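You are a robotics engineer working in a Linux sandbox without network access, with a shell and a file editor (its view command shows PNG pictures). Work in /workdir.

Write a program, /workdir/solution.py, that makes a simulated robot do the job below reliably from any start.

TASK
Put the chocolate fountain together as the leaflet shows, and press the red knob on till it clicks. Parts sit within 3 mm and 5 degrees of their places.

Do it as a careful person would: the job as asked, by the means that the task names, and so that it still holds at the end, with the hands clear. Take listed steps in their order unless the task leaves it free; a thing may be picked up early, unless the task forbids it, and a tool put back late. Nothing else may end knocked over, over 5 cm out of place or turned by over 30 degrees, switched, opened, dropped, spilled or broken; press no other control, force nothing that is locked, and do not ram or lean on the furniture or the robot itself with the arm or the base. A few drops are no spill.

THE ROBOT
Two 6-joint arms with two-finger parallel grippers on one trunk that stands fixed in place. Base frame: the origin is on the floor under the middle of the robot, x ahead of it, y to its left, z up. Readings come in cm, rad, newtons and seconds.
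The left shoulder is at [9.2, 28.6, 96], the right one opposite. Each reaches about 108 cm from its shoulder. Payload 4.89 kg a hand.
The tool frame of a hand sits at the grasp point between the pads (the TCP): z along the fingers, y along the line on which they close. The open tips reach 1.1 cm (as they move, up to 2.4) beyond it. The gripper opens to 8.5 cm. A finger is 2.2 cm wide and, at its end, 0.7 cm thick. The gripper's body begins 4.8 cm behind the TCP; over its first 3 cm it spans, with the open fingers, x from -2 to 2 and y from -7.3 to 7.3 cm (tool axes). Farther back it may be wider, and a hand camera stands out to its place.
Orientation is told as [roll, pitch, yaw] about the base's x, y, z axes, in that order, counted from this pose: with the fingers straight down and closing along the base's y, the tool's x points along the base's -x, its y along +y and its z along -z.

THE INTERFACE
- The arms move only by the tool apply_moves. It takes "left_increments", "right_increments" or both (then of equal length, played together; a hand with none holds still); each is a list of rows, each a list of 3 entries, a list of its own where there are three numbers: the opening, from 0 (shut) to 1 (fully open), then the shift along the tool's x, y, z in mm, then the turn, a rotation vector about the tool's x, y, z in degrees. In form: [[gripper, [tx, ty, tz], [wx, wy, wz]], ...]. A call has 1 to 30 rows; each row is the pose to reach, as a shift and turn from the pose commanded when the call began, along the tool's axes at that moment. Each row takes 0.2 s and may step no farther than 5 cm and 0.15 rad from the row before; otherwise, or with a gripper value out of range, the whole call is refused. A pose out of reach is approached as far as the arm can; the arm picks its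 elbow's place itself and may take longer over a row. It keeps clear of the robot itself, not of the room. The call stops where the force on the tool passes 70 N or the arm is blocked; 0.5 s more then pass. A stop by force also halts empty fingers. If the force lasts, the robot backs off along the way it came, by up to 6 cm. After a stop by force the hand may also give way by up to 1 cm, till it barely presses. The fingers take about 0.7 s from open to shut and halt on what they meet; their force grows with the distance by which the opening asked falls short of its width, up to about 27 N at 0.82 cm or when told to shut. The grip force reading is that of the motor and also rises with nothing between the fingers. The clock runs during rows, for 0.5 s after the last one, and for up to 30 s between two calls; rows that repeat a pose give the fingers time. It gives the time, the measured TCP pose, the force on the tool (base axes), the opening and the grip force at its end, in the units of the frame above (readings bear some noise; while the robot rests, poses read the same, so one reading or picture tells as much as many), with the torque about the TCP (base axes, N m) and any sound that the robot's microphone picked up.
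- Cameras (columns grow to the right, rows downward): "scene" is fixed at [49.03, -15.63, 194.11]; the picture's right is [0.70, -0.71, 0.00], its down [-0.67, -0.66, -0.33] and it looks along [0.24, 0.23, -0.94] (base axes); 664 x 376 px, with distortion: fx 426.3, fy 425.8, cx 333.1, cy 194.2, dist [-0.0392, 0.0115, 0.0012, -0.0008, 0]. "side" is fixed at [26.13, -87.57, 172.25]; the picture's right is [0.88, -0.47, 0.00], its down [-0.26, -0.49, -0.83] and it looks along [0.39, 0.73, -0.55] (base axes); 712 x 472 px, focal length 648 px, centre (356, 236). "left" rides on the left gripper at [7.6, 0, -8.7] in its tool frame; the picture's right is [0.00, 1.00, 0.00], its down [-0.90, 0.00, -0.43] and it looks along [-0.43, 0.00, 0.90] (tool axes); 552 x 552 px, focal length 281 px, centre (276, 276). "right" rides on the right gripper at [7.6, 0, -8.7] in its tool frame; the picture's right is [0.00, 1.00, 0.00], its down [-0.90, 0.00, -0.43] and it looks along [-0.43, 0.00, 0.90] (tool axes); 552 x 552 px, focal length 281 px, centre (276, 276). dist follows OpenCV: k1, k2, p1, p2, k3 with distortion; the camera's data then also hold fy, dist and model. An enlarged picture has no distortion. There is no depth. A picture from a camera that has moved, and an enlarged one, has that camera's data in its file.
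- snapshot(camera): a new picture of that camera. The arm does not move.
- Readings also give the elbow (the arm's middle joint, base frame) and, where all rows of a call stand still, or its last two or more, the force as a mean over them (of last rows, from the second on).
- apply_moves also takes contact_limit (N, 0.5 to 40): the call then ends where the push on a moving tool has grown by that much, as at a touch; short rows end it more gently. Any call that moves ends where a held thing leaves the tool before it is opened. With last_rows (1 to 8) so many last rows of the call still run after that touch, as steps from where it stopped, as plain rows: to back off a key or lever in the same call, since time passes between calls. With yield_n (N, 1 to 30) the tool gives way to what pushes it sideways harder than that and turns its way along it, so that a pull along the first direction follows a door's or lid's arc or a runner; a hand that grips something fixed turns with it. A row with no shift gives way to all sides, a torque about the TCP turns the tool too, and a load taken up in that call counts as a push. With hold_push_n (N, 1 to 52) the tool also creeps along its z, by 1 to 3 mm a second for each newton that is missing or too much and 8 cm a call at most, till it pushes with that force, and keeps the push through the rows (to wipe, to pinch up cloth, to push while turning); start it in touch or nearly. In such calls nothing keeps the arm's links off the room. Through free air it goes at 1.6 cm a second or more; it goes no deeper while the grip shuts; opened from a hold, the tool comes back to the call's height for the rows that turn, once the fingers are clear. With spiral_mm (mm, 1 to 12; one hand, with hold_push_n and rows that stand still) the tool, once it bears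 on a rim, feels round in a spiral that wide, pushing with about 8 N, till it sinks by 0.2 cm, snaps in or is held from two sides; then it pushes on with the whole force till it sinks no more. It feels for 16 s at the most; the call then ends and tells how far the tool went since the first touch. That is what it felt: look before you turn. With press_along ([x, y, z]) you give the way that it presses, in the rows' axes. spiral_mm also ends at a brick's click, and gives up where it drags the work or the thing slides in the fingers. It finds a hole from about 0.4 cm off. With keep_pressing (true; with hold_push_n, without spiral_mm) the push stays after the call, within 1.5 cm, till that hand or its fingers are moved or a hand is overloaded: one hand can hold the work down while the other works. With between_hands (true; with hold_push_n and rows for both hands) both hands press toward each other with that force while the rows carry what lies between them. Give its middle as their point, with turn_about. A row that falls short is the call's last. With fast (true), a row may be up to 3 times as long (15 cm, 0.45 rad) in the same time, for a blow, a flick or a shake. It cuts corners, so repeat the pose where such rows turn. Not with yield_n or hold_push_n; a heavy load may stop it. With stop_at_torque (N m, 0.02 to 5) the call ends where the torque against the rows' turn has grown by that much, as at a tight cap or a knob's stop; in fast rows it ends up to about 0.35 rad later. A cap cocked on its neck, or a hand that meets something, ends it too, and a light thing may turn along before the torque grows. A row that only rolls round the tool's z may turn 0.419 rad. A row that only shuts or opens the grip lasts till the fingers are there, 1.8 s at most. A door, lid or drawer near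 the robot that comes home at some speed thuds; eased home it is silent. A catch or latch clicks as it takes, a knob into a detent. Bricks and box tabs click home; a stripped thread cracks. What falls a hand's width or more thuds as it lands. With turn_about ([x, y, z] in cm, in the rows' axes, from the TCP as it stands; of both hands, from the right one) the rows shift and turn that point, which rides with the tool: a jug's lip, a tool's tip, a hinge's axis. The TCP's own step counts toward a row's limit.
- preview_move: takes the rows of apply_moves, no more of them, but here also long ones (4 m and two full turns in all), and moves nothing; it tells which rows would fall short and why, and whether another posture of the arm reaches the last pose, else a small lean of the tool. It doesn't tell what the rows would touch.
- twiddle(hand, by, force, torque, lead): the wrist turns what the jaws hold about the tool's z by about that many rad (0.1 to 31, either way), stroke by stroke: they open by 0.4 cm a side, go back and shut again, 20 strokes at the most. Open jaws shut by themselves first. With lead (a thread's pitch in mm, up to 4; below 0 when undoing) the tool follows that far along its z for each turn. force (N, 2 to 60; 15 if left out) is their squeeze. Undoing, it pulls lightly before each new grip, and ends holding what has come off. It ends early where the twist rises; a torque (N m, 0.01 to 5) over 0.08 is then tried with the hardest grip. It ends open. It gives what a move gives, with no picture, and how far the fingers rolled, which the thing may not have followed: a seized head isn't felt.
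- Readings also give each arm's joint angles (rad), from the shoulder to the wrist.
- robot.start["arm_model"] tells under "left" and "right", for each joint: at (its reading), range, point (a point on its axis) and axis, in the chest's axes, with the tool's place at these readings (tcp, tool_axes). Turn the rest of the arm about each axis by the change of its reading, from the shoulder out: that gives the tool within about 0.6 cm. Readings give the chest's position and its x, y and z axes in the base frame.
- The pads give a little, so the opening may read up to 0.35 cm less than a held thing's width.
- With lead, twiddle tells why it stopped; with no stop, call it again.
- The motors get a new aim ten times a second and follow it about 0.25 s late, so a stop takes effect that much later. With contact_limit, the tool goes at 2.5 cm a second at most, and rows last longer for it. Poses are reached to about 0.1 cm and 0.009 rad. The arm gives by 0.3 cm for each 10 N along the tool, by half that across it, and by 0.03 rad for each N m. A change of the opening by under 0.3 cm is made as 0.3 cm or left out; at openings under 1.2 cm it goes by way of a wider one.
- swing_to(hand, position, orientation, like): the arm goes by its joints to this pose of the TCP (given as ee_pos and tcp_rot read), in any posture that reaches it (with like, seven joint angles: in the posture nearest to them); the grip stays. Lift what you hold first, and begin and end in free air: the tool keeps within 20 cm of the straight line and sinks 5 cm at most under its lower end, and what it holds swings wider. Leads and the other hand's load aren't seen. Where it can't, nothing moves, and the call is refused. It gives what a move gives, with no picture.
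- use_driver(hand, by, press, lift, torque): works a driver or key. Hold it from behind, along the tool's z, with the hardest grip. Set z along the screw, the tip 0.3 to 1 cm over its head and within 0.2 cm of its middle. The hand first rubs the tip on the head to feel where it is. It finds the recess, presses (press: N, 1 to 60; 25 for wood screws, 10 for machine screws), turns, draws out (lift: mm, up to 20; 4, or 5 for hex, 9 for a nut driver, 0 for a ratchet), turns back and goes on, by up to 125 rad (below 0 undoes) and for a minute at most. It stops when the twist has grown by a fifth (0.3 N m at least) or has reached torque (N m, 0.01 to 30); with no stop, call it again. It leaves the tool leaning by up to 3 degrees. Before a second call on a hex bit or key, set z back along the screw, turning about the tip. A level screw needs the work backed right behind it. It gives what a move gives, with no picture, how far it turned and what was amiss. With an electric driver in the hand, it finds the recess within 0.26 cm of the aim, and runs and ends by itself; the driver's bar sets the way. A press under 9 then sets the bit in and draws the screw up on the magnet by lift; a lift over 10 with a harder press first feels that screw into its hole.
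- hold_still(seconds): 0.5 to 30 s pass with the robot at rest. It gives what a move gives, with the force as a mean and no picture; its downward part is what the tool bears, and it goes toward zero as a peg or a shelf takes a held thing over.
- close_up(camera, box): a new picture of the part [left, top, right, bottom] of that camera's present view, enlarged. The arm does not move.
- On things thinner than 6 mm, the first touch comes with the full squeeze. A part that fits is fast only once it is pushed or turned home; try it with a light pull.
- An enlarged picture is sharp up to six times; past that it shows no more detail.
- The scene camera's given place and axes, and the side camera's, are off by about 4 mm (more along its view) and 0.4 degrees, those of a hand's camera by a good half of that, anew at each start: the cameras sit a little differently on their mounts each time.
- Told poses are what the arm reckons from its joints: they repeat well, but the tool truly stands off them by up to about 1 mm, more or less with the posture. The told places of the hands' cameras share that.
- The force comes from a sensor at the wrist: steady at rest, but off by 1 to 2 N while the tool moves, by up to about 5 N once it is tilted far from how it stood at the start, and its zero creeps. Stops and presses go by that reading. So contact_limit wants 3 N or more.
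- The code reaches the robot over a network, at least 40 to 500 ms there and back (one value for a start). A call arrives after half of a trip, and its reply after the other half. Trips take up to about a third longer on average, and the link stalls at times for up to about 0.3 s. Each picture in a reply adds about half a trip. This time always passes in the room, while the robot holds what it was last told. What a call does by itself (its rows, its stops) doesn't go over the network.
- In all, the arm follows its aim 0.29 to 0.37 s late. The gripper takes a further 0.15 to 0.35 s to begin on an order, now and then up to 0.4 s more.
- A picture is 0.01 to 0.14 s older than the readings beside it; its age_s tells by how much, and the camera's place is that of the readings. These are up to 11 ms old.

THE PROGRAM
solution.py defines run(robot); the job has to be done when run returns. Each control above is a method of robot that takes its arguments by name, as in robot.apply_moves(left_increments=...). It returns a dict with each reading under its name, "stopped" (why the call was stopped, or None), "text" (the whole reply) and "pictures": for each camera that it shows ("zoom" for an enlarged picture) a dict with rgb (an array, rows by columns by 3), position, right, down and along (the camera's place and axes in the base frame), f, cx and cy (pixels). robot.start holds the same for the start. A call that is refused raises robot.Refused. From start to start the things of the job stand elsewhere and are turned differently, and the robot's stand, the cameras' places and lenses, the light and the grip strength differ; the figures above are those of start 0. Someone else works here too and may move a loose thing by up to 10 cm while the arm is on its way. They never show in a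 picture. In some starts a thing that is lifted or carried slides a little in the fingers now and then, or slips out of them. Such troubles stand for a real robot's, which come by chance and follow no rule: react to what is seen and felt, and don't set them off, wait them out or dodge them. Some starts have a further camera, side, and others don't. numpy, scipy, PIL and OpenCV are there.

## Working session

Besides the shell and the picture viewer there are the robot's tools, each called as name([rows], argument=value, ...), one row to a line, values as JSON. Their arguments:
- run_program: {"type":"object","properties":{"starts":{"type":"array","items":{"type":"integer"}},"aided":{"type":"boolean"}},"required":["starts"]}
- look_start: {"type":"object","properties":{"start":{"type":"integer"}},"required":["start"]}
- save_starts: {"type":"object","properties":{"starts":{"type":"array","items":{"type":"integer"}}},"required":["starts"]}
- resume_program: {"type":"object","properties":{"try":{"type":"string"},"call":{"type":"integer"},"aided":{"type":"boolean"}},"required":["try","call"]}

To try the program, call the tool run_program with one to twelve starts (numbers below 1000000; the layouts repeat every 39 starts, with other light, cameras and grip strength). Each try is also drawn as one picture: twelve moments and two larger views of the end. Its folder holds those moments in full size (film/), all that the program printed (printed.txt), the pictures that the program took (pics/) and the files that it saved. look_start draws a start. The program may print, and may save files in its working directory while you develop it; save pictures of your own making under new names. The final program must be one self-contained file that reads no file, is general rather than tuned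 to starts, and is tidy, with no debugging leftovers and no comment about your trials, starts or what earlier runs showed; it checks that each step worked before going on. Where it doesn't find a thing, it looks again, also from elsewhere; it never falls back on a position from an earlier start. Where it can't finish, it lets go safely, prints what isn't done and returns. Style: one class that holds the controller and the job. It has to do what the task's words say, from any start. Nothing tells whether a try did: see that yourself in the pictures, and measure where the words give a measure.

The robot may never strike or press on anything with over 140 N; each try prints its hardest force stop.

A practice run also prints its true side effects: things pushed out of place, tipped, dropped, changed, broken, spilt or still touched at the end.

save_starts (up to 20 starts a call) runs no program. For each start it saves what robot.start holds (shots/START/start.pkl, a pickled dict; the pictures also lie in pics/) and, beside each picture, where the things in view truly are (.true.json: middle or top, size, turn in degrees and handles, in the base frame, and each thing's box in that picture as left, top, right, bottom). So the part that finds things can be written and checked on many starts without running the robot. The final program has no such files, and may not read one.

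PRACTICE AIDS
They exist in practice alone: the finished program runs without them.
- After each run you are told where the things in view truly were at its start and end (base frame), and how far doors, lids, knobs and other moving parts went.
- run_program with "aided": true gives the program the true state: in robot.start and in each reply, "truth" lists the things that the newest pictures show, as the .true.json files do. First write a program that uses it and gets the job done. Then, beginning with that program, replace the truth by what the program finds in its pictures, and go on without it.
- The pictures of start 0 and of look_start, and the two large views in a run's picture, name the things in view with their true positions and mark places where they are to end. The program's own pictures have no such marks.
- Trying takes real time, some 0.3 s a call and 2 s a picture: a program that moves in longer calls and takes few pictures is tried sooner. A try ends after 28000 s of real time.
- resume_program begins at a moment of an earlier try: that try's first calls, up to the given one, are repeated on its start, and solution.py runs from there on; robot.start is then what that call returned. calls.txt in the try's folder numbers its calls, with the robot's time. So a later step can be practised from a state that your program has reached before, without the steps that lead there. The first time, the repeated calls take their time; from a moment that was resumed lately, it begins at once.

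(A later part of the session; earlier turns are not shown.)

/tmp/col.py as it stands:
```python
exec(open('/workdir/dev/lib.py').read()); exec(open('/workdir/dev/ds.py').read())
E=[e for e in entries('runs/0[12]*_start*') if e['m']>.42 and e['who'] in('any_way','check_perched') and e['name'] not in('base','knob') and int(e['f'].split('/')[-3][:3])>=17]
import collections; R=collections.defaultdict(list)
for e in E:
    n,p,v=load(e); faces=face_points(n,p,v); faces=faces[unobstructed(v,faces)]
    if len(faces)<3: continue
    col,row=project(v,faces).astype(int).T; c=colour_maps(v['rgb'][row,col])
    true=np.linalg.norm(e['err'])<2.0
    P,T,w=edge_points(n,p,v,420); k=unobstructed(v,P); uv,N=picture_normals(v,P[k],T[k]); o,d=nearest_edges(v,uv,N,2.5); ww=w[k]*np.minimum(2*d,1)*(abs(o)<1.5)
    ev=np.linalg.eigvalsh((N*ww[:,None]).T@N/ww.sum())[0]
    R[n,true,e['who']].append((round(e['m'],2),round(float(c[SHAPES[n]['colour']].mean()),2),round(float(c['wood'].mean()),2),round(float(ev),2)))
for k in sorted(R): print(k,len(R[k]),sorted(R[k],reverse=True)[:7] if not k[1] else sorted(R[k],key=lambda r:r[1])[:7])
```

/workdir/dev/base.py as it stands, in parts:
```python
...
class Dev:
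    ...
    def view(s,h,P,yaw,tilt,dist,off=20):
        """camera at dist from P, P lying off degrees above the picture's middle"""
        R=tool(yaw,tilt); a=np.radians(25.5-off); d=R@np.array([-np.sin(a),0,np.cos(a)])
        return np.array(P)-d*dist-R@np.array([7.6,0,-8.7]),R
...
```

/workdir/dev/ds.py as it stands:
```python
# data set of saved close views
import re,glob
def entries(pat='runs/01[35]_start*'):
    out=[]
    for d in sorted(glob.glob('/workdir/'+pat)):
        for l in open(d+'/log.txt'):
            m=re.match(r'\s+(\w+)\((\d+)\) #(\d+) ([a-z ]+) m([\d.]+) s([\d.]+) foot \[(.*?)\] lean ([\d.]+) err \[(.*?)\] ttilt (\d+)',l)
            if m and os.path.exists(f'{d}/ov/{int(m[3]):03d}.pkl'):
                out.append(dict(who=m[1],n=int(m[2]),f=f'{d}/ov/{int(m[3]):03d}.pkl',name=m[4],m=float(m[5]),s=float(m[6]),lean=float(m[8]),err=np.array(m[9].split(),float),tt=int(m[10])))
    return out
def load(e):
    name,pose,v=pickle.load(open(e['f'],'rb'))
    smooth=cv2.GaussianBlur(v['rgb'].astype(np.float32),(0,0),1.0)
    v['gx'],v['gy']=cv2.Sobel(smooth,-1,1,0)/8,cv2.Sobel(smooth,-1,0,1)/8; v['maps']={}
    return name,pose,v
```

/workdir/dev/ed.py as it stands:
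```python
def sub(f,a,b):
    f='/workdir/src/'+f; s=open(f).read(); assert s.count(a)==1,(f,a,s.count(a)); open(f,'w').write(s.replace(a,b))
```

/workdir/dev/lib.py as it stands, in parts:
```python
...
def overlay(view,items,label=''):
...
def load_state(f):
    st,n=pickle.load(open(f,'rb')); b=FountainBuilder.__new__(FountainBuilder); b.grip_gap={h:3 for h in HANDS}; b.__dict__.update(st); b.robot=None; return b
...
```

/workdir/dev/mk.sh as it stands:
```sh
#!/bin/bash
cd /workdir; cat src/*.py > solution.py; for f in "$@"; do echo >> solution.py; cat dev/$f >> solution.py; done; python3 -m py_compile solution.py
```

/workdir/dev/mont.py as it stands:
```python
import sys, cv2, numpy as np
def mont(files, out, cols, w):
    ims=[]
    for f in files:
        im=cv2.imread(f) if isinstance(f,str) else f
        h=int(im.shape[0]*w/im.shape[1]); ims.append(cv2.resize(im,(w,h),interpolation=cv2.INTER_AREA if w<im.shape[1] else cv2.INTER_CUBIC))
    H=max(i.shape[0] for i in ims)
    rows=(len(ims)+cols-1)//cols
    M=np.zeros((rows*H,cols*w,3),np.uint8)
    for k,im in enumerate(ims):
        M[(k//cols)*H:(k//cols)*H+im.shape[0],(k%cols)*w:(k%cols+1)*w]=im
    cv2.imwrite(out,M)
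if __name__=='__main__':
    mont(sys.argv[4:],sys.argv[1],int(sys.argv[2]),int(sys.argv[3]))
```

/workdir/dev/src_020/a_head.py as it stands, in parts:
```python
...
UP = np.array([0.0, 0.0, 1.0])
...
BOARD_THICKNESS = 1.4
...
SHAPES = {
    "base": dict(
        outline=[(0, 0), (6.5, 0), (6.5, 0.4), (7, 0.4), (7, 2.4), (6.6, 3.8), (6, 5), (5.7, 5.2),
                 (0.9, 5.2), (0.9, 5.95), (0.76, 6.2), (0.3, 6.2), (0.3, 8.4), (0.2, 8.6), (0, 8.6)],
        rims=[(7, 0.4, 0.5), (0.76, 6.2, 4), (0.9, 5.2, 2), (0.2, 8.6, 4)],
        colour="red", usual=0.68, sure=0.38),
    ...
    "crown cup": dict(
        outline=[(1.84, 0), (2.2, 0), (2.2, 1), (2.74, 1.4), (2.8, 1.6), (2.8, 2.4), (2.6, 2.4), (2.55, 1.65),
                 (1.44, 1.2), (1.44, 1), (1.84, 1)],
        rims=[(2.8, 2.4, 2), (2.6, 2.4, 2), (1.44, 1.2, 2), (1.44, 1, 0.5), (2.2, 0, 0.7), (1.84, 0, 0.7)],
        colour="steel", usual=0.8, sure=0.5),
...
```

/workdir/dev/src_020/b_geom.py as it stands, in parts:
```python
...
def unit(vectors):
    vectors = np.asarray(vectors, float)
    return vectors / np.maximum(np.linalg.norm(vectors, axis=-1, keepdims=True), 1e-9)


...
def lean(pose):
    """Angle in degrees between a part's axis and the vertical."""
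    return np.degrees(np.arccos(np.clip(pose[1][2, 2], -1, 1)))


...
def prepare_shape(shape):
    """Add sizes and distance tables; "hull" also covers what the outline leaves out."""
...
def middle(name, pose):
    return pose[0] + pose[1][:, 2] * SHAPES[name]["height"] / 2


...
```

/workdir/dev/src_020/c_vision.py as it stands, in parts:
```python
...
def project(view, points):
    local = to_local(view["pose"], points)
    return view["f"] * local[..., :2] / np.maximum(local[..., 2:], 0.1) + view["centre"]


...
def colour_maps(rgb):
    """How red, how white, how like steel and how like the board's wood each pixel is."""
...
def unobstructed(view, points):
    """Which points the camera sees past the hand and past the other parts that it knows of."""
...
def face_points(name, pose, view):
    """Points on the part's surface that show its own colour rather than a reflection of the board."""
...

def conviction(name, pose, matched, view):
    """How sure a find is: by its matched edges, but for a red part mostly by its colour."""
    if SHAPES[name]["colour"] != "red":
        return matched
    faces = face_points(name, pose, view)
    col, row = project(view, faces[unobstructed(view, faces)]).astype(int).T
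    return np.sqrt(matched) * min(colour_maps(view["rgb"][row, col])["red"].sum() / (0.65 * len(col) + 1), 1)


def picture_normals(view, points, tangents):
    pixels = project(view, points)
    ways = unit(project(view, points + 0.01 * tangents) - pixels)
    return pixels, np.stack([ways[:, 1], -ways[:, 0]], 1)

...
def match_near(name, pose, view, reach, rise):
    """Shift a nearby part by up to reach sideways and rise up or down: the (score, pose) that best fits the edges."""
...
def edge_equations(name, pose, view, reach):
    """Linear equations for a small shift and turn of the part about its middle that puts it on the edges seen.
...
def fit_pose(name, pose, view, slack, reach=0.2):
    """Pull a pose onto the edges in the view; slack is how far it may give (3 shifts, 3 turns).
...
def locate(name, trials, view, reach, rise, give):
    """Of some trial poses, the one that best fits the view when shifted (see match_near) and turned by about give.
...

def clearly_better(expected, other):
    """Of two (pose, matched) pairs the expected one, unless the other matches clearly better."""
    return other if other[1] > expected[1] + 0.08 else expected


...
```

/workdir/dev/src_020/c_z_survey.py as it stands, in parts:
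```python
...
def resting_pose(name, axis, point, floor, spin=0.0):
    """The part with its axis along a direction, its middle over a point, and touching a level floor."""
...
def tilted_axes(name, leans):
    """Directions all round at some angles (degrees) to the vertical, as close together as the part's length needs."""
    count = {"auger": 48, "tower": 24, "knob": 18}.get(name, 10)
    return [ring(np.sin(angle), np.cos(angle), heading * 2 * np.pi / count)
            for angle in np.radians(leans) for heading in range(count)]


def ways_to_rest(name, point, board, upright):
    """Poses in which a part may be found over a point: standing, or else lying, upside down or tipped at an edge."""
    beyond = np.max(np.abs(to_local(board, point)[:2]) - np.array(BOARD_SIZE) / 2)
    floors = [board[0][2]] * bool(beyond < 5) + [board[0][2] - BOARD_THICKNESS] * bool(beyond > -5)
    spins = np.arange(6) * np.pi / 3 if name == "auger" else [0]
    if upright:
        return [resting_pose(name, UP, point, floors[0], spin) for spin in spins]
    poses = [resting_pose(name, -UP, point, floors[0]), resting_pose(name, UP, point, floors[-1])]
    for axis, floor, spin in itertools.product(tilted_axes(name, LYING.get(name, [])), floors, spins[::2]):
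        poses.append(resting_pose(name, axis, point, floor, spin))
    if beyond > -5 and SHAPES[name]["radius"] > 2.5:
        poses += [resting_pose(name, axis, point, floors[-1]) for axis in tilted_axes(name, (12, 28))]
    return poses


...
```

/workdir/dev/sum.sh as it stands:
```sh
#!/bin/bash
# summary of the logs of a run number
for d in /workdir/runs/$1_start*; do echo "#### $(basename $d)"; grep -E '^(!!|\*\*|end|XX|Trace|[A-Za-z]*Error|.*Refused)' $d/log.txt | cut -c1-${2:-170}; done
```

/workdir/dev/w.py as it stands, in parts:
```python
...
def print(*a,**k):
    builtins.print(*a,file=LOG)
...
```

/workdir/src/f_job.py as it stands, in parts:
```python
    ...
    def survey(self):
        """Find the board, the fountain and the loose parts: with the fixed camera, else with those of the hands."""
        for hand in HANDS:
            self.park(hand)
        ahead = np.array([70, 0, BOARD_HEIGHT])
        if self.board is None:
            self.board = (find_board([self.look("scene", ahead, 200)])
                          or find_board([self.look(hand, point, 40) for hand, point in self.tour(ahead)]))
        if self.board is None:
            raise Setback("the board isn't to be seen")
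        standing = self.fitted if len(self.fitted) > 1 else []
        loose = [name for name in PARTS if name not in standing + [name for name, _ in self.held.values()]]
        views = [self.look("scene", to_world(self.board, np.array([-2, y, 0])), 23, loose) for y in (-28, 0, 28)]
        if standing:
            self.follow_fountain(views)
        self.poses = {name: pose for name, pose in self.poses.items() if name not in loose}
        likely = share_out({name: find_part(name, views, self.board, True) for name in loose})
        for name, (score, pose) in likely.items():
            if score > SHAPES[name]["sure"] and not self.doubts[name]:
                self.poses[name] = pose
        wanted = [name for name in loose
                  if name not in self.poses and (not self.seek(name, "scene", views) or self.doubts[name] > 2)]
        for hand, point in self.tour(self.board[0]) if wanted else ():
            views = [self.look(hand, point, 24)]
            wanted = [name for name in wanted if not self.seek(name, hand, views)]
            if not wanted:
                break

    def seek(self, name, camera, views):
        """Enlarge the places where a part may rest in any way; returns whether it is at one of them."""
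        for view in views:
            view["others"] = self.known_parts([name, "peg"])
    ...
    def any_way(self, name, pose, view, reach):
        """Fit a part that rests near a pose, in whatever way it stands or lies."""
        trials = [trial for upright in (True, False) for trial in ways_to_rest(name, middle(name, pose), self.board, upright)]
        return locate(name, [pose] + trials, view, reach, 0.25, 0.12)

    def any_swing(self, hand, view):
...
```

```bash
cd /workdir && python3 - <<'EOF'
import sys; sys.path.insert(0,'dev')
from ed import sub
sub('a_head.py','''        outline=[(1.84, 0), (2.2, 0), (2.2, 1), (2.74, 1.4), (2.8, 1.6), (2.8, 2.4), (2.6, 2.4), (2.55, 1.65),
                 (1.44, 1.2), (1.44, 1), (1.84, 1)],
        rims=[(2.8, 2.4, 2), (2.6, 2.4, 2), (1.44, 1.2, 2), (1.44, 1, 0.5), (2.2, 0, 0.7), (1.84, 0, 0.7)],''','''        outline=[(2, 0), (2.2, 0), (2.2, 1), (2.74, 1.4), (2.8, 1.6), (2.8, 2.4), (2.6, 2.4), (2.55, 1.65),
                 (1.44, 1.2), (1.44, 0.8), (1.84, 0.8), (1.84, 0.26)],
        rims=[(2.8, 2.4, 2), (2.6, 2.4, 2), (1.44, 1.2, 2), (1.44, 0.8, 0.5), (2.2, 0, 1), (2, 0, 1),
              (1.84, 0.26, 0.5)],''')
EOF
cat > /tmp/cup3.py <<'EOF'
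exec(open('/workdir/dev/lib.py').read()); exec(open('/workdir/dev/ds.py').read())
P={60:(55.06,-11.47),94:(55.15,-11.38),120:(55,-11.5),90:(55.06,-11.47)}; ims=[]
for k,xy in P.items():
    n,_,v=load(dict(f=f'runs/021_start3/ov/{k:03d}.pkl')); p=(np.array([*xy,93.8]),np.diag([1.,-1,-1]))
    q,m,s=fit_pose(n,p,v,(.2,.2,.2,.003,.003,.003),.1); q2,m2,s=fit_pose(n,p,v,(.2,.2,.2,.1,.1,.1),.2); q3=match_near(n,p,v,1,.3)
    print(k,m,q[0],m2,q2[0],lean(q2),q3[0],q3[1][0]); ims.append(cv2.resize(overlay(v,[(n,q)])[100:450,100:450],(450,450)))
cv2.imwrite('/tmp/k.png',np.hstack(ims))
EOF
python3 /tmp/cup3.py; sed -i "s/entries('runs\/0\[12\]\*_start\*')/entries('runs\/01[789]_start*')+entries('runs\/021_start*')/" /tmp/col.py; timeout 500 python3 /tmp/col.py
```

```text
60 0.8815194445517819 [ 55.024 -11.497  93.873] 0.8832772391012106 [ 55.024 -11.497  93.875] 179.8475774381824 0.4893553555011749 [ 55.31  -11.303  93.5  ]
94 0.2956243191768642 [ 55.145 -11.418  93.939] 0.3368053072128464 [ 55.144 -11.419  93.823] 177.0142237859493 0.49893859028816223 [ 55.233 -11.297  93.5  ]
120 0.8373726215187309 [ 55.028 -11.505  93.807] 0.8389255733642799 [ 55.028 -11.505  93.808] 179.9207648555116 0.4896942973136902 [ 55.333 -11.417  93.5  ]
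90 0.8173900821158219 [ 55.023 -11.48   93.787] 0.6609484708921693 [ 55.064 -11.487  93.654] 176.10291467124975 0.5413183569908142 [ 54.977 -11.47   94.1  ]
('auger', np.True_, 'any_way') 17 [(0.7, 0.08, 0.12, 0.31), (0.76, 0.09, 0.0, 0.3), (0.75, 0.1, 0.0, 0.29), (0.64, 0.1, 0.19, 0.25), (0.66, 0.13, 0.08, 0.29), (0.67, 0.28, 0.08, 0.33), (0.68, 0.33, 0.07, 0.31)]
('basin', np.False_, 'any_way') 1 [(0.43, 0.85, 0.02, 0.44)]
('basin', np.False_, 'check_perched') 16 [(0.59, 0.63, 0.0, 0.46), (0.57, 0.63, 0.1, 0.44), (0.57, 0.56, 0.2, 0.44), (0.54, 0.41, 0.23, 0.38), (0.52, 0.45, 0.18, 0.4), (0.52, 0.4, 0.5, 0.35), (0.52, 0.28, 0.53, 0.35)]
('crown cup', np.False_, 'any_way') 13 [(0.68, 0.01, 0.97, 0.0), (0.68, 0.0, 0.97, 0.0), (0.68, 0.0, 0.97, 0.0), (0.67, 0.0, 1.0, 0.0), (0.67, 0.0, 0.97, 0.0), (0.67, 0.0, 0.97, 0.0), (0.66, 0.01, 0.97, 0.0)]
('crown cup', np.True_, 'any_way') 25 [(0.94, 0.75, 0.22, 0.45), (0.94, 0.75, 0.22, 0.45), (0.8, 0.78, 0.19, 0.44), (0.82, 0.79, 0.19, 0.44), (0.8, 0.8, 0.17, 0.44), (0.69, 0.82, 0.15, 0.43), (0.95, 0.83, 0.13, 0.46)]
('large tier', np.False_, 'any_way') 4 [(0.48, 0.58, 0.4, 0.35), (0.45, 0.16, 0.55, 0.41), (0.45, 0.12, 0.55, 0.39), (0.45, 0.11, 0.89, 0.44)]
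('large tier', np.True_, 'any_way') 15 [(0.66, 0.74, 0.12, 0.43), (0.66, 0.85, 0.12, 0.4), (0.83, 0.85, 0.19, 0.45), (0.85, 0.87, 0.18, 0.46), (0.71, 0.88, 0.12, 0.41), (0.96, 0.89, 0.07, 0.49), (0.9, 0.9, 0.08, 0.47)]
('medium tier', np.True_, 'any_way') 5 [(0.88, 0.74, 0.26, 0.49), (0.89, 0.74, 0.24, 0.49), (0.88, 0.74, 0.27, 0.49), (0.85, 0.75, 0.28, 0.46), (0.86, 0.95, 0.09, 0.47)]
('small tier', np.False_, 'any_way') 8 [(0.71, 1.0, 0.0, 0.25), (0.53, 0.93, 0.0, 0.01), (0.52, 1.0, 0.0, 0.45), (0.48, 0.96, 0.0, 0.45), (0.46, 0.62, 0.25, 0.21), (0.44, 0.65, 0.2, 0.26), (0.43, 0.64, 0.18, 0.27)]
('small tier', np.False_, 'check_perched') 34 [(0.87, 0.98, 0.11, 0.41), (0.84, 0.96, 0.12, 0.41), (0.82, 1.0, 0.0, 0.1), (0.78, 1.0, 0.0, 0.08), (0.75, 1.0, 0.0, 0.28), (0.73, 0.96, 0.0, 0.34), (0.71, 1.0, 0.0, 0.41)]
('small tier', np.True_, 'any_way') 2 [(0.93, 0.98, 0.04, 0.47), (0.94, 0.99, 0.03, 0.46)]
('tower', np.False_, 'any_way') 2 [(0.73, 0.8, 0.0, 0.01), (0.46, 1.0, 0.0, 0.44)]
('tower', np.True_, 'any_way') 3 [(0.82, 0.59, 0.41, 0.4), (0.8, 0.6, 0.44, 0.41), (0.68, 0.82, 0.24, 0.46)]
```

View /tmp/k.png

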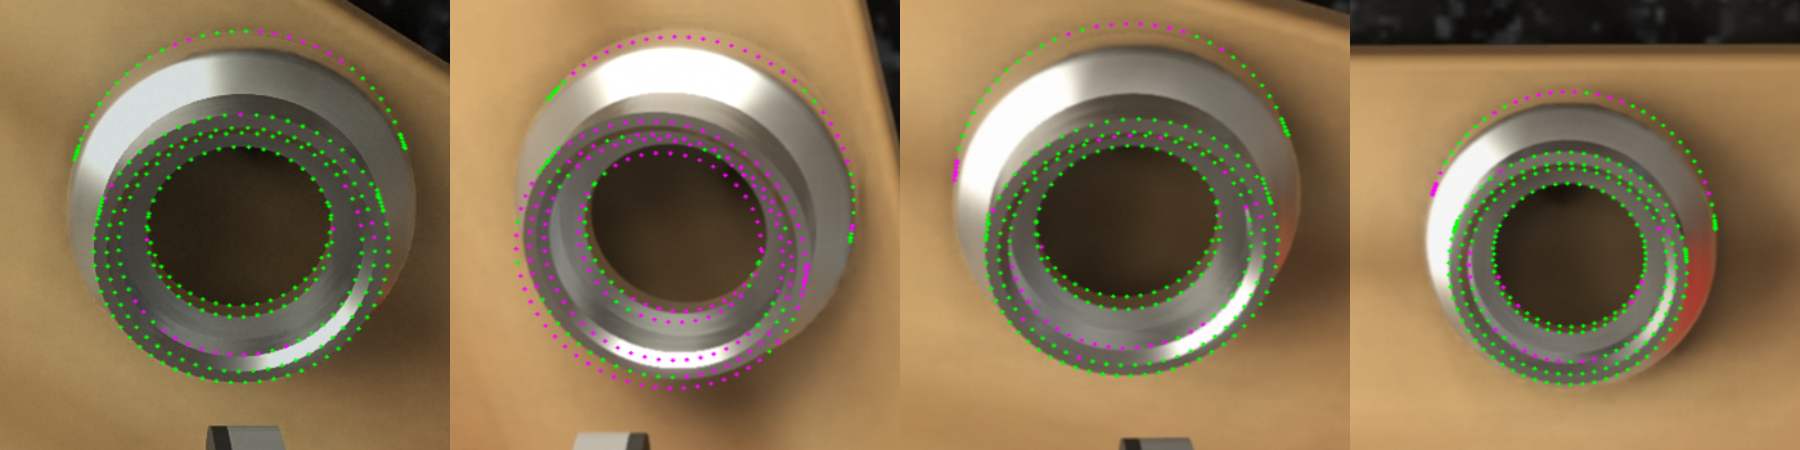

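```bash
cd /workdir && cat > /tmp/cup2.py <<'EOF'
exec(open('/workdir/dev/lib.py').read()); exec(open('/workdir/dev/ds.py').read())
E=[e for e in entries('runs/01[78]_start*') if e['name']=='crown cup' and e['m']>.5]
old=dict(SHAPES['crown cup'])
def variant(extra,w=2):
    s=dict(old,rims=[(2.8,2.4,w)]+old['rims'][1:]+extra); prepare_shape(s); return s
F=[load(dict(f=f'runs/021_start3/ov/{n:03d}.pkl')) for n in (54,56,60,94,120,90,119,87,115)]
U=[(e,load(e)) for e in E]; b=load_state('runs/021_start3/state_190.pkl')
for tag,s in (('a',variant([(2.2,1,.7)])),('b',variant([(2.2,1,.7),(2.77,1.55,1)])),('c',variant([(2.2,1,.7),(2.77,1.55,.6)],1)),('d',variant([(2.2,1,.7)],1)),('e',variant([(2.2,1,.7),(2.72,1.42,1)],1))):
    SHAPES['crown cup']=s; r=[]
    for e,(n,p,v) in U:
        q,m=locate(n,[p],v,.5,.3,.04); r.append((m,np.linalg.norm((q[0]-p[0])[:2]),q[0][2]-p[0][2],abs(lean(q)-e['tt'])))
    r=np.array(r); print(tag,len(r),'m',np.percentile(r[:,0],[0,10,50]),'dxy',np.percentile(r[:,1],[50,90,100]),'dz',r[:,2].mean().round(3),'lean',np.percentile(r[:,3],[50,90,100]))
    o=[]
    for n,p,v in F:
        q,m=b.any_way(n,p,v,2); o.append('%.2f/%.0f/%.2f'%(m,lean(q),q[0][2]))
    print('   ',o,flush=True)
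EOF
python3 /tmp/cup2.py
```

```text
a 87 m [0.812 0.846 0.94 ] dxy [0.004 0.011 0.018] dz 0.001 lean [0.198 0.494 0.848]
    ['0.71/175/93.41', '0.62/35/91.19', '0.59/168/93.90', '0.52/166/93.76', '0.45/169/93.74', '0.75/175/93.54', '0.74/175/93.52', '0.81/180/93.82', '0.84/180/93.81']
b 87 m [0.777 0.839 0.932] dxy [0.003 0.012 0.069] dz 0.003 lean [0.201 0.495 1.084]
    ['0.68/176/93.70', '0.81/179/94.32', '0.57/168/93.93', '0.85/180/93.80', '0.44/170/93.77', '0.69/175/93.56', '0.69/175/93.51', '0.78/180/93.81', '0.82/180/93.81']
c 87 m [0.794 0.852 0.932] dxy [0.005 0.013 0.068] dz -0.006 lean [0.218 0.552 1.217]
    ['0.77/179/93.78', '0.75/176/93.68', '0.57/167/93.92', '0.88/180/93.80', '0.83/180/93.80', '0.70/175/93.56', '0.70/175/93.54', '0.82/180/93.81', '0.84/180/93.81']
d 87 m [0.806 0.848 0.935] dxy [0.005 0.013 0.052] dz -0.008 lean [0.239 0.566 0.883]
    ['0.74/175/93.60', '0.79/177/94.25', '0.56/168/93.89', '0.89/180/93.80', '0.87/180/93.80', '0.75/175/93.54', '0.74/175/93.52', '0.85/180/93.82', '0.87/180/93.81']
e 87 m [0.803 0.855 0.933] dxy [0.005 0.014 0.065] dz -0.007 lean [0.218 0.557 1.217]
    ['0.76/178/93.59', '0.80/179/94.25', '0.50/167/93.94', '0.84/180/93.80', '0.81/180/93.80', '0.75/180/93.75', '0.76/180/93.74', '0.79/180/93.80', '0.80/180/93.82']
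```

```bash
cd /workdir && python3 - <<'EOF'
import sys; sys.path.insert(0,'dev')
from ed import sub
sub('a_head.py','''        rims=[(2.8, 2.4, 2), (2.6, 2.4, 2), (1.44, 1.2, 2), (1.44, 0.8, 0.5), (2.2, 0, 1), (2, 0, 1),
              (1.84, 0.26, 0.5)],''','''        rims=[(2.8, 2.4, 1), (2.6, 2.4, 2), (1.44, 1.2, 2), (1.44, 0.8, 0.5), (2.2, 1, 0.7), (2.2, 0, 1), (2, 0, 1),
              (1.84, 0.26, 0.5)],''')
sub('f_job.py','''        """Fit a part that rests near a pose, in whatever way it stands or lies."""
        trials = [trial for upright in (True, False) for trial in ways_to_rest(name, middle(name, pose), self.board, upright)]
        return locate(name, [pose] + trials, view, reach, 0.25, 0.12)
''','''        """Fit a part that rests near a pose, in whatever way it stands or lies; squarely, if that fits as well."""
        standing, others = (ways_to_rest(name, middle(name, pose), self.board, upright) for upright in (True, False))
        pose, matched = locate(name, [pose] + standing + others, view, reach, 0.25, 0.12)
        if not 2 < lean(pose) % 165 < 15 or name == "auger":
            return pose, matched
        square = resting_pose(name, UP * np.sign(pose[1][2, 2]), middle(name, pose), self.board[0][2])
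        return clearly_better(locate(name, [square], view, 0.6, 0, 0.003), (pose, matched))
''')
EOF
cat > /tmp/cup2.py <<'EOF'
exec(open('/workdir/dev/lib.py').read()); exec(open('/workdir/dev/ds.py').read())
F=[load(dict(f=f'runs/021_start3/ov/{n:03d}.pkl')) for n in (54,56,60,94,120,90,119,87,115)]
b=load_state('runs/021_start3/state_190.pkl')
for n,p,v in F:
    q,m=b.any_way(n,p,v,2); sq=resting_pose(n,-UP,middle(n,q),91.4); q2,m2=locate(n,[sq],v,.6,0,.003); print('%.2f/%.0f'%(m,lean(q)),q[0],'%.2f'%m2,q2[0])
EOF
python3 /tmp/cup2.py
```

```text
0.78/180 [ 55.048 -11.609  93.881] 0.78 [ 55.049 -11.611  93.874]
0.82/180 [ 55.041 -11.599  93.917] 0.82 [ 55.045 -11.606  93.893]
0.91/180 [ 55.027 -11.495  93.867] 0.91 [ 55.027 -11.495  93.867]
0.89/180 [ 55.05  -11.484  93.797] 0.89 [ 55.05  -11.484  93.797]
0.86/180 [ 55.031 -11.503  93.801] 0.86 [ 55.031 -11.503  93.801]
0.86/180 [ 55.03  -11.481  93.768] 0.86 [ 55.03  -11.481  93.769]
0.87/180 [ 55.047 -11.449  93.758] 0.87 [ 55.046 -11.449  93.759]
0.85/180 [ 55.042 -11.44   93.83 ] 0.85 [ 55.043 -11.44   93.83 ]
0.87/180 [ 55.048 -11.468  93.801] 0.87 [ 55.048 -11.468  93.801]
```

```bash
cd /workdir && python3 - <<'EOF'
import sys; sys.path.insert(0,'dev')
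from ed import sub
sub('f_job.py','''        if not 2 < lean(pose) % 165 < 15 or name == "auger":
            return pose, matched
        square = resting_pose(name, UP * np.sign(pose[1][2, 2]), middle(name, pose), self.board[0][2])
        return''','''        if 15 < lean(pose) < 165 or name == "auger":
            return pose, matched
        centre, top = middle(name, pose), self.board[0][2]
        floor = top - BOARD_THICKNESS * (centre[2] < top + (SHAPES[name]["height"] - BOARD_THICKNESS) / 2)
        square = resting_pose(name, UP * np.sign(pose[1][2, 2]), centre, floor)
        return''')
sub('c_z_survey.py','''    """Poses in which a part may be found over a point: standing, or else lying, upside down or tipped at an edge."""''',
'''    """Poses in which a part may be found over a point: standing, or else lying, upside down or leaning."""''')
sub('c_z_survey.py','''    if beyond > -5 and SHAPES[name]["radius"] > 2.5:
        poses += [resting_pose(name, axis, point, floors[-1]) for axis in tilted_axes(name, (12, 28))]
''','''    if SHAPES[name]["radius"] > 2.5:
        poses += [resting_pose(name, axis, point, floors[-1]) for axis in tilted_axes(name, (12, 28, 44))]
''')
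sub('c_vision.py','''def conviction(name, pose, matched, view):
    """How sure a find is: by its matched edges, but for a red part mostly by its colour."""
    if SHAPES[name]["colour"] != "red":
        return matched
    faces = face_points(name, pose, view)
    col, row = project(view, faces[unobstructed(view, faces)]).astype(int).T
    return np.sqrt(matched) * min(colour_maps(view["rgb"][row, col])["red"].sum() / (0.65 * len(col) + 1), 1)


''','')
sub('c_vision.py','''def clearly_better(expected''','''def conviction(name, pose, matched, view):
    """How sure a find is: by its matched edges, which must not all run one way; for a red part mostly by its colour."""
    if SHAPES[name]["colour"] == "red":
        faces = face_points(name, pose, view)
        col, row = project(view, faces[unobstructed(view, faces)]).astype(int).T
        return np.sqrt(matched) * min(colour_maps(view["rgb"][row, col])["red"].sum() / (0.65 * len(col) + 1), 1)
    rows, _, weights, _, _ = edge_equations(name, pose, view, 2.5)
    normals = unit(rows[:, :3])
    variety = np.linalg.eigvalsh(normals.T @ (normals * weights[:, None]))[1] / (weights.sum() + 1e-6)
    return matched * min(variety / 0.15, 1)


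def clearly_better(expected''')
sub('f_job.py','''        self.poses = {name: pose for name, pose in self.poses.items() if name not in loose}
''','''        base = None if self.doubts["base"] else self.poses.get("base")
        self.poses = {name: pose for name, pose in self.poses.items() if name not in loose}
''')
sub('f_job.py','''            if not wanted:
                break

''','''            if not wanted:
                break
        if base is not None:  # the basin may be hiding it
            self.poses.setdefault("base", base)

''')
EOF
cat > /tmp/col.py <<'EOF'
exec(open('/workdir/dev/lib.py').read()); exec(open('/workdir/dev/ds.py').read())
E=[e for e in entries('runs/01[789]_start*')+entries('runs/021_start*') if e['m']>.45 and e['who'] in('any_way',) and e['name'] not in('base','knob')]
import collections; R=collections.defaultdict(list)
for e in E:
    n,p,v=load(e); R[n,bool(np.linalg.norm(e['err'])<2.0)].append((e['m'],round(float(conviction(n,p,e['m'],v)),2)))
for k in sorted(R): print(k,len(R[k]),sorted(R[k],key=lambda r:-r[1])[:5] if not k[1] else sorted(R[k],key=lambda r:r[1]/r[0])[:4])
b=load_state('runs/021_start8/state_026.pkl')
for k in (8,10,20,22,26,28):
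    n,p,v=load(dict(f=f'runs/021_start8/ov/{k:03d}.pkl')); t=time.time(); q,m=b.any_way(n,p,v,1.5); print(k,m,middle(n,q),lean(q),time.time()-t)
EOF
python3 /tmp/col.py
```

```text
('auger', False) 1 [(0.49, 0.49)]
('auger', True) 17 [(0.69, 0.69), (0.75, 0.75), (0.67, 0.67), (0.68, 0.68)]
('crown cup', False) 12 [(0.66, 0.01), (0.67, 0.0), (0.67, 0.0), (0.68, 0.0), (0.68, 0.0)]
('crown cup', True) 24 [(0.95, 0.95), (0.96, 0.96), (0.94, 0.94), (0.97, 0.97)]
('large tier', False) 1 [(0.48, 0.48)]
('large tier', True) 15 [(0.96, 0.96), (0.9, 0.9), (0.74, 0.74), (0.66, 0.66)]
('medium tier', True) 5 [(0.88, 0.88), (0.85, 0.85), (0.89, 0.89), (0.88, 0.88)]
('small tier', False) 6 [(0.71, 0.71), (0.52, 0.52), (0.48, 0.48), (0.46, 0.46), (0.53, 0.01)]
('small tier', True) 2 [(0.94, 0.94), (0.93, 0.93)]
('tower', False) 2 [(0.46, 0.46), (0.73, 0.05)]
('tower', True) 3 [(0.68, 0.68), (0.8, 0.8), (0.82, 0.82)]
8 0.89631672639036 [72.396 18.21  94.866] 27.477384239552887 1.3830046653747559
10 0.8954605295162458 [72.381 18.209 94.908] 27.492770885891346 1.2943284511566162
20 0.8863909198404878 [72.354 18.219 95.26 ] 27.551271459100043 1.0174055099487305
22 0.8758996940950383 [72.352 18.222 95.264] 27.551711303307357 2.978801727294922
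26 0.8752870794289201 [72.262 18.264 95.266] 27.641065610078574 3.282857894897461
28 0.8899212356440147 [72.26  18.266 95.266] 27.64491191229239 1.1794216632843018
```

```bash
cd /workdir && cat > dev/PLAN <<'EOF'
{3:{'crown cup':9,'knob':12},
 8:{'basin':9,'medium tier':5},
 9:{'basin':4,'knob':3},
 10:{'auger':6,'large tier':4},
 13:{'tower':8,'crown cup':4},
 15:{'basin':6,'small tier':10}}
EOF
sed -i 's/^TRIES=5/TRIES=4/' dev/x3.py; dev/mk.sh w.py x3.py
```

```text
(no output)
```

run_program(starts=[3,8,9,10,13,15], aided=true)

```text
start 3: the program ran to its end; ended at 906 s after 284 calls; force stops 0; side effects: none; picture: runs/022_start3/film.png
truly, at the start (base frame, cm): fountain base middle [62.7, 1.6, 95.7], turned -82.0 degrees; chocolate basin middle [70.6, 28.4, 92.8], turned -90.0 degrees; white auger middle [76.6, 14.9, 99.2], turned -90.0 degrees; fountain tower middle [62.0, 14.2, 97.9], turned -90.0 degrees; large tier middle [68.0, -35.8, 92.9], turned 151.0 degrees; medium tier middle [59.6, -13.6, 92.9], turned -90.0 degrees; small tier middle [71.1, -12.7, 92.9], turned 17.0 degrees; crown cup middle [50.5, -27.9, 92.2], turned -83.0 degrees; red auger knob middle [54.2, 29.0, 92.4], turned -95.0 degrees; pastry board middle [67.1, 1.4, 91.7], turned -90.0 degrees
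truly, at the end (base frame, cm): fountain base middle [62.7, 1.6, 95.7], turned -82.0 degrees; chocolate basin middle [63.0, 1.7, 98.0], turned -11.0 degrees; white auger middle [63.0, 1.6, 105.4], turned -46.0 degrees; fountain tower middle [63.0, 1.6, 103.5], turned 0.0 degrees; large tier middle [63.0, 1.7, 101.3], turned 125.0 degrees; medium tier middle [62.9, 1.6, 104.3], turned -136.0 degrees; small tier middle [62.9, 1.6, 107.1], turned -28.0 degrees; crown cup middle [62.9, 1.6, 110.4], turned 123.0 degrees; red auger knob middle [63.0, 1.6, 113.3], turned 7.0 degrees
truly, parts that move: kitchen scale tare button slides from 0 (shut) to 2 (open) mm: -0 at the start, -0 to -0 on the way, -0 at the end; top baking drawer slides from 0 (shut) to 380 (open) mm: 0 at the start, 0 to 0 on the way, 0 at the end; hob power key slides from 0 (shut) to 2 (open) mm: -0 at the start, -0 to -0 on the way, -0 at the end; hob plus key slides from 0 (shut) to 2 (open) mm: -0 at the start, -0 to -0 on the way, -0 at the end; dial turns from 0 (shut) to 355 (open) degrees: 0 at the start, 0 to 0 on the way, 0 at the end; second baking drawer slides from 0 (shut) to 380 (open) mm: 0 at the start, 0 to 0 on the way, 0 at the end

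start 8: the program ran to its end; ended at 598 s after 249 calls; force stops 0; side effects: none; picture: runs/022_start8/film.png
truly, at the start (base frame, cm): fountain base middle [69.2, 7.7, 95.7], turned 159.0 degrees; chocolate basin middle [73.9, 34.5, 92.8], turned -96.0 degrees; white auger middle [82.0, 16.5, 99.2], turned -90.0 degrees; fountain tower middle [82.6, 3.0, 97.9], turned -178.0 degrees; large tier middle [78.5, -26.0, 92.9], turned -90.0 degrees; medium tier middle [65.0, -12.0, 92.9], turned -90.0 degrees; small tier middle [79.3, -11.8, 92.9], turned 77.0 degrees; crown cup middle [59.2, -27.4, 92.6], turned 34.0 degrees; red auger knob middle [60.9, 37.4, 92.4], turned 66.0 degrees; pastry board middle [72.5, 3.0, 91.7], turned -90.0 degrees
truly, at the end (base frame, cm): fountain base middle [69.2, 7.6, 95.7], turned 159.0 degrees; chocolate basin middle [69.1, 7.4, 98.0], turned -125.0 degrees; white auger middle [69.1, 7.4, 105.4], turned -60.0 degrees; fountain tower middle [69.1, 7.4, 103.5], turned -162.0 degrees; large tier middle [69.1, 7.3, 101.3], turned -59.0 degrees; medium tier middle [69.1, 7.4, 104.3], turned -113.0 degrees; small tier middle [69.1, 7.4, 107.1], turned 92.0 degrees; crown cup middle [69.1, 7.3, 110.4], turned -48.0 degrees; red auger knob middle [69.1, 7.4, 113.3], turned -171.0 degrees
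truly, parts that move: kitchen scale tare button slides from 0 (shut) to 2 (open) mm: -0 at the start, -0 to -0 on the way, -0 at the end; top baking drawer slides from 0 (shut) to 380 (open) mm: 0 at the start, 0 to 0 on the way, 0 at the end; hob power key slides from 0 (shut) to 2 (open) mm: -0 at the start, -0 to -0 on the way, -0 at the end; hob plus key slides from 0 (shut) to 2 (open) mm: -0 at the start, -0 to -0 on the way, -0 at the end; hob minus key slides from 0 (shut) to 2 (open) mm: -0 at the start, -0 to -0 on the way, -0 at the end; dial turns from 0 (shut) to 355 (open) degrees: 0 at the start, 0 to 0 on the way, 0 at the end; second baking drawer slides from 0 (shut) to 380 (open) mm: 0 at the start, 0 to 0 on the way, 0 at the end

start 9: the program ran to its end; ended at 1759 s after 488 calls; force stops 0; side effects: none; picture: runs/022_start9/film.png
truly, at the start (base frame, cm): fountain base middle [83.0, -2.3, 95.7], turned 101.0 degrees; chocolate basin middle [81.0, 25.0, 92.8], turned -90.0 degrees; white auger middle [87.0, 11.5, 99.2], turned -90.0 degrees; fountain tower middle [66.5, 11.8, 97.9], turned -7.0 degrees; large tier middle [83.5, -31.0, 92.9], turned -90.0 degrees; medium tier middle [66.3, 0.9, 92.9], turned -102.0 degrees; small tier middle [85.5, -18.0, 92.9], turned -90.0 degrees; crown cup middle [65.8, -38.4, 92.6], turned 62.0 degrees; red auger knob middle [65.7, 27.9, 92.4], turned 31.0 degrees
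truly, at the end (base frame, cm): fountain base middle [83.0, -2.4, 95.7], turned 100.0 degrees; chocolate basin middle [82.6, -2.4, 98.0], turned -9.0 degrees; white auger middle [82.7, -2.4, 105.4], turned -87.0 degrees; fountain tower middle [82.6, -2.4, 103.5], turned 72.0 degrees; large tier middle [82.6, -2.4, 101.3], turned -75.0 degrees; medium tier middle [82.6, -2.5, 104.3], turned -117.0 degrees; small tier middle [82.6, -2.4, 107.1], turned -90.0 degrees; crown cup middle [82.6, -2.4, 110.4], turned 77.0 degrees; red auger knob middle [94.0, -3.4, 91.1], turned -152.0 degrees
truly, parts that move: kitchen scale tare button slides from 0 (shut) to 2 (open) mm: -0 at the start, -0 to -0 on the way, -0 at the end; top baking drawer slides from 0 (shut) to 380 (open) mm: 0 at the start, 0 to 0 on the way, 0 at the end; hob power key slides from 0 (shut) to 2 (open) mm: -0 at the start, -0 to -0 on the way, -0 at the end; hob plus key slides from 0 (shut) to 2 (open) mm: -0 at the start, -0 to -0 on the way, -0 at the end; dial turns from 0 (shut) to 355 (open) degrees: 0 at the start, 0 to 0 on the way, 0 at the end; second baking drawer slides from 0 (shut) to 380 (open) mm: 0 at the start, 0 to 0 on the way, 0 at the end

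start 10: the program ran to its end; ended at 2588 s after 472 calls; force stops 0; side effects: none; picture: runs/022_start10/film.png
truly, at the start (base frame, cm): fountain base middle [65.2, 13.0, 95.7], turned -90.0 degrees; chocolate basin middle [68.6, 46.4, 92.8], turned 36.0 degrees; white auger middle [77.0, 26.5, 99.2], turned -90.0 degrees; fountain tower middle [66.7, 26.2, 97.9], turned -102.0 degrees; large tier middle [73.5, -16.0, 92.9], turned -90.0 degrees; medium tier middle [60.0, -2.0, 92.9], turned -90.0 degrees; small tier middle [71.6, -2.4, 92.9], turned -66.0 degrees; crown cup middle [56.6, -12.5, 92.6], turned 86.0 degrees; red auger knob middle [53.5, 46.4, 92.4], turned -169.0 degrees; pastry board middle [67.5, 13.0, 91.7], turned -90.0 degrees
truly, at the end (base frame, cm): fountain base middle [65.2, 13.0, 95.7], turned -90.0 degrees; chocolate basin middle [65.5, 13.0, 98.0], turned -25.0 degrees; white auger middle [65.5, 13.0, 105.4], turned 154.0 degrees; fountain tower middle [65.6, 13.0, 103.5], turned -118.0 degrees; large tier middle [66.5, 0.0, 93.9], turned 88.0 degrees; medium tier middle [59.9, -2.1, 92.9], turned -90.0 degrees; small tier middle [71.8, -2.5, 92.9], turned -66.0 degrees; crown cup middle [56.6, -12.5, 92.6], turned 86.0 degrees; red auger knob middle [53.5, 46.4, 92.4], turned -169.0 degrees
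truly, parts that move: kitchen scale tare button slides from 0 (shut) to 2 (open) mm: -0 at the start, -0 to -0 on the way, -0 at the end; top baking drawer slides from 0 (shut) to 380 (open) mm: 0 at the start, 0 to 0 on the way, 0 at the end; hob power key slides from 0 (shut) to 2 (open) mm: -0 at the start, -0 to -0 on the way, -0 at the end; hob plus key slides from 0 (shut) to 2 (open) mm: -0 at the start, -0 to -0 on the way, -0 at the end; hob minus key slides from 0 (shut) to 2 (open) mm: -0 at the start, -0 to -0 on the way, -0 at the end; dial turns from 0 (shut) to 355 (open) degrees: 0 at the start, 0 to 0 on the way, 0 at the end

start 13: the program ran to its end; ended at 843 s after 296 calls; force stops 0; side effects: none; picture: runs/022_start13/film.png
truly, at the start (base frame, cm): fountain base middle [73.3, 15.7, 95.7], turned 98.0 degrees; chocolate basin middle [71.0, 40.0, 92.8], turned -90.0 degrees; white auger middle [77.0, 26.5, 99.2], turned -90.0 degrees; fountain tower middle [59.7, 20.9, 97.9], turned 139.0 degrees; large tier middle [75.7, -17.9, 92.9], turned -176.0 degrees; medium tier middle [64.1, -3.2, 92.9], turned -28.0 degrees; small tier middle [78.2, -2.0, 92.9], turned 154.0 degrees; crown cup middle [61.7, -17.7, 92.6], turned 147.0 degrees; red auger knob middle [55.7, 37.7, 92.4], turned -139.0 degrees; pastry board middle [67.5, 13.0, 91.7], turned -90.0 degrees
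truly, at the end (base frame, cm): fountain base middle [73.3, 15.7, 95.7], turned 98.0 degrees; chocolate basin middle [73.0, 15.7, 98.0], turned -165.0 degrees; white auger middle [73.0, 15.7, 105.4], turned -60.0 degrees; fountain tower middle [73.0, 15.7, 103.5], turned -26.0 degrees; large tier middle [73.0, 15.7, 101.3], turned -146.0 degrees; medium tier middle [73.0, 15.7, 104.3], turned -88.0 degrees; small tier middle [73.0, 15.7, 107.1], turned 169.0 degrees; crown cup middle [73.0, 15.6, 110.4], turned 163.0 degrees; red auger knob middle [73.0, 15.7, 113.3], turned 101.0 degrees
truly, parts that move: kitchen scale tare button slides from 0 (shut) to 2 (open) mm: -0 at the start, -0 to -0 on the way, -0 at the end; top baking drawer slides from 0 (shut) to 380 (open) mm: 0 at the start, 0 to 0 on the way, 0 at the end; hob power key slides from 0 (shut) to 2 (open) mm: -0 at the start, -0 to -0 on the way, -0 at the end; hob plus key slides from 0 (shut) to 2 (open) mm: -0 at the start, -0 to -0 on the way, -0 at the end; second baking drawer slides from 0 (shut) to 380 (open) mm: 0 at the start, 0 to 0 on the way, 0 at the end; dial turns from 0 (shut) to 355 (open) degrees: 0 at the start, 0 to 0 on the way, 0 at the end

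start 15: the program ran to its end; ended at 1192 s after 203 calls; force stops 0; side effects: none; picture: runs/022_start15/film.png
truly, at the start (base frame, cm): fountain base middle [62.5, 1.7, 95.7], turned -90.0 degrees; chocolate basin middle [71.0, 30.0, 92.8], turned -90.0 degrees; white auger middle [77.0, 16.5, 99.2], turned -90.0 degrees; fountain tower middle [56.8, 23.9, 97.9], turned -25.0 degrees; large tier middle [72.0, -31.4, 92.9], turned -161.0 degrees; medium tier middle [60.0, -12.0, 92.9], turned -90.0 degrees; small tier middle [76.0, -8.1, 92.9], turned 91.0 degrees; crown cup middle [52.1, -22.7, 92.6], turned -137.0 degrees; red auger knob middle [58.2, 38.3, 92.4], turned -112.0 degrees; pastry board middle [67.5, 3.0, 91.7], turned -90.0 degrees
truly, at the end (base frame, cm): fountain base middle [62.5, 1.7, 95.7], turned -90.0 degrees; chocolate basin middle [72.2, 6.4, 95.5], turned -106.0 degrees; white auger middle [77.0, 16.5, 99.2], turned -90.0 degrees; fountain tower middle [56.8, 23.9, 97.9], turned -25.0 degrees; large tier middle [72.0, -31.4, 92.9], turned -161.0 degrees; medium tier middle [60.0, -12.0, 92.9], turned -90.0 degrees; small tier middle [76.0, -8.1, 92.9], turned 91.0 degrees; crown cup middle [52.1, -22.7, 92.6], turned -137.0 degrees; red auger knob middle [58.2, 38.3, 92.4], turned -112.0 degrees
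truly, parts that move: kitchen scale tare button slides from 0 (shut) to 2 (open) mm: -0 at the start, -0 to -0 on the way, -0 at the end; top baking drawer slides from 0 (shut) to 380 (open) mm: 0 at the start, 0 to 0 on the way, 0 at the end; hob power key slides from 0 (shut) to 2 (open) mm: -0 at the start, -0 to -0 on the way, -0 at the end; hob plus key slides from 0 (shut) to 2 (open) mm: -0 at the start, -0 to -0 on the way, -0 at the end
```

```bash
cd /workdir; dev/sum.sh 022 170
```

```text
#### 022_start10
XX auger 6
XX let go at 4.2 [ 64.15  17.02 102.68] axis [65.48 13.02 97.78]
** [44] truth moved auger [61.5, 25.0, 112.7] 0 -> [55.5, 18.3, 92.6] 90
!! [45] Setback in follow: the auger slipped out of the fingers 
XX large tier 4
XX let go at 0.0 [ 65.48  13.05 115.64] axis [65.48 13.05 99.69]
** [139] truth moved large tier [65.4, 9.1, 117.1] 0 -> [66.5, 0.0, 93.9] 154
!! [140] Setback in follow: the large tier slipped out of the fingers 
!! [269] Setback in approach: the large tier isn't to be seen 
!! [372] Setback in approach: the large tier isn't to be seen 
!! [470] Setback in approach: the large tier isn't to be seen 
end 4 False 472 t 2588.2 cpu 2227 MB 335
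#### 022_start13
XX tower 8
XX let go at 7.2 [ 68.93  21.67 115.74] axis [72.93 15.67 96.99]
** [63] truth moved tower [65.0, 27.7, 122.2] 1 -> [67.2, 25.0, 97.9] 0
!! [64] Setback in follow: the tower slipped out of the fingers 
XX crown cup 4
XX let go at 3.4 [ 72.03  12.4  115.34] axis [ 73.13  15.59 109.17]
** [189] truth moved crown cup [65.7, -6.3, 113.5] 0 -> [50.6, 9.4, 92.3] 154
!! [190] Setback in follow: the crown cup slipped out of the fingers 
!! [228] Setback in examine: the crown cup isn't where it was 
end 9 True 296 t 843.4 cpu 291 MB 327
#### 022_start15
XX basin 6
XX let go at 5.7 [ 68.37   3.21 110.85] axis [62.88  1.77 96.6 ]
** [24] truth moved basin [70.2, 22.1, 112.2] 0 -> [72.2, 6.4, 95.5] 30
!! [25] Setback in follow: the basin slipped out of the fingers 
!! [87] Setback in approach: the basin isn't to be seen 
!! [144] Setback in approach: the basin isn't to be seen 
!! [201] Setback in approach: the basin isn't to be seen 
end 1 False 203 t 1191.5 cpu 923 MB 320
#### 022_start3
** [18] truth moved basin [70.6, 28.4, 92.8] 0 -> [64.8, 31.8, 92.8] 0
!! [19] Setback in examine: the basin isn't where it was 
XX crown cup 9
XX let go at 8.6 [ 59.7   -6.34 114.51] axis [ 62.93   1.63 109.27]
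** [185] truth moved crown cup [53.9, -19.8, 113.4] 23 -> [58.9, -9.1, 92.6] 180
!! [186] Setback in follow: the crown cup slipped out of the fingers 
XX knob 12
XX let go at 12.0 [ 61.26  13.56 111.81] axis [ 62.94   1.69 112.6 ]
** [243] truth moved knob [54.9, 28.0, 106.0] 0 -> [60.4, 17.1, 92.4] 0
!! [244] Setback in follow: the knob slipped out of the fingers 
end 9 True 284 t 905.8 cpu 277 MB 317
#### 022_start8
XX basin 9
XX let go at 8.7 [ 71.84  15.65 110.9 ] axis [69.16  7.34 96.61]
** [25] truth moved basin [73.9, 33.1, 112.2] 0 -> [73.0, 22.6, 92.8] 0
!! [26] Setback in follow: the basin slipped out of the fingers 
XX medium tier 5
XX let go at 4.5 [ 68.99   2.79 115.69] axis [ 69.13   7.34 102.87]
** [141] truth moved medium tier [66.2, -7.3, 112.9] 0 -> [72.2, -20.4, 92.9] 0
!! [142] Setback in follow: the medium tier slipped out of the fingers 
end 9 True 249 t 598.3 cpu 153 MB 327
#### 022_start9
XX basin 4
XX let go at 3.0 [ 80.07  -1.42 110.68] axis [82.91 -2.5  96.6 ]
** [24] truth moved basin [80.7, 17.2, 111.9] 0 -> [76.6, 12.2, 92.8] 0
** [24] truth moved tower [66.5, 11.8, 97.9] 0 -> [65.9, 12.0, 97.9] 0
!! [25] Setback in follow: the basin slipped out of the fingers 
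XX knob 3
XX let go at 0.0 [ 82.67  -2.49 115.93] axis [ 82.67  -2.49 112.63]
** [212] truth moved knob [86.7, -2.5, 116.9] 1 -> [94.0, -3.4, 91.1] 5
!! [213] Setback in follow: the knob slipped out of the fingers 
!! [330] Setback in approach: the knob isn't to be seen 
!! [407] Setback in approach: the knob isn't to be seen 
!! [486] Setback in approach: the knob isn't to be seen 
end 8 False 488 t 1758.7 cpu 1124 MB 326
```

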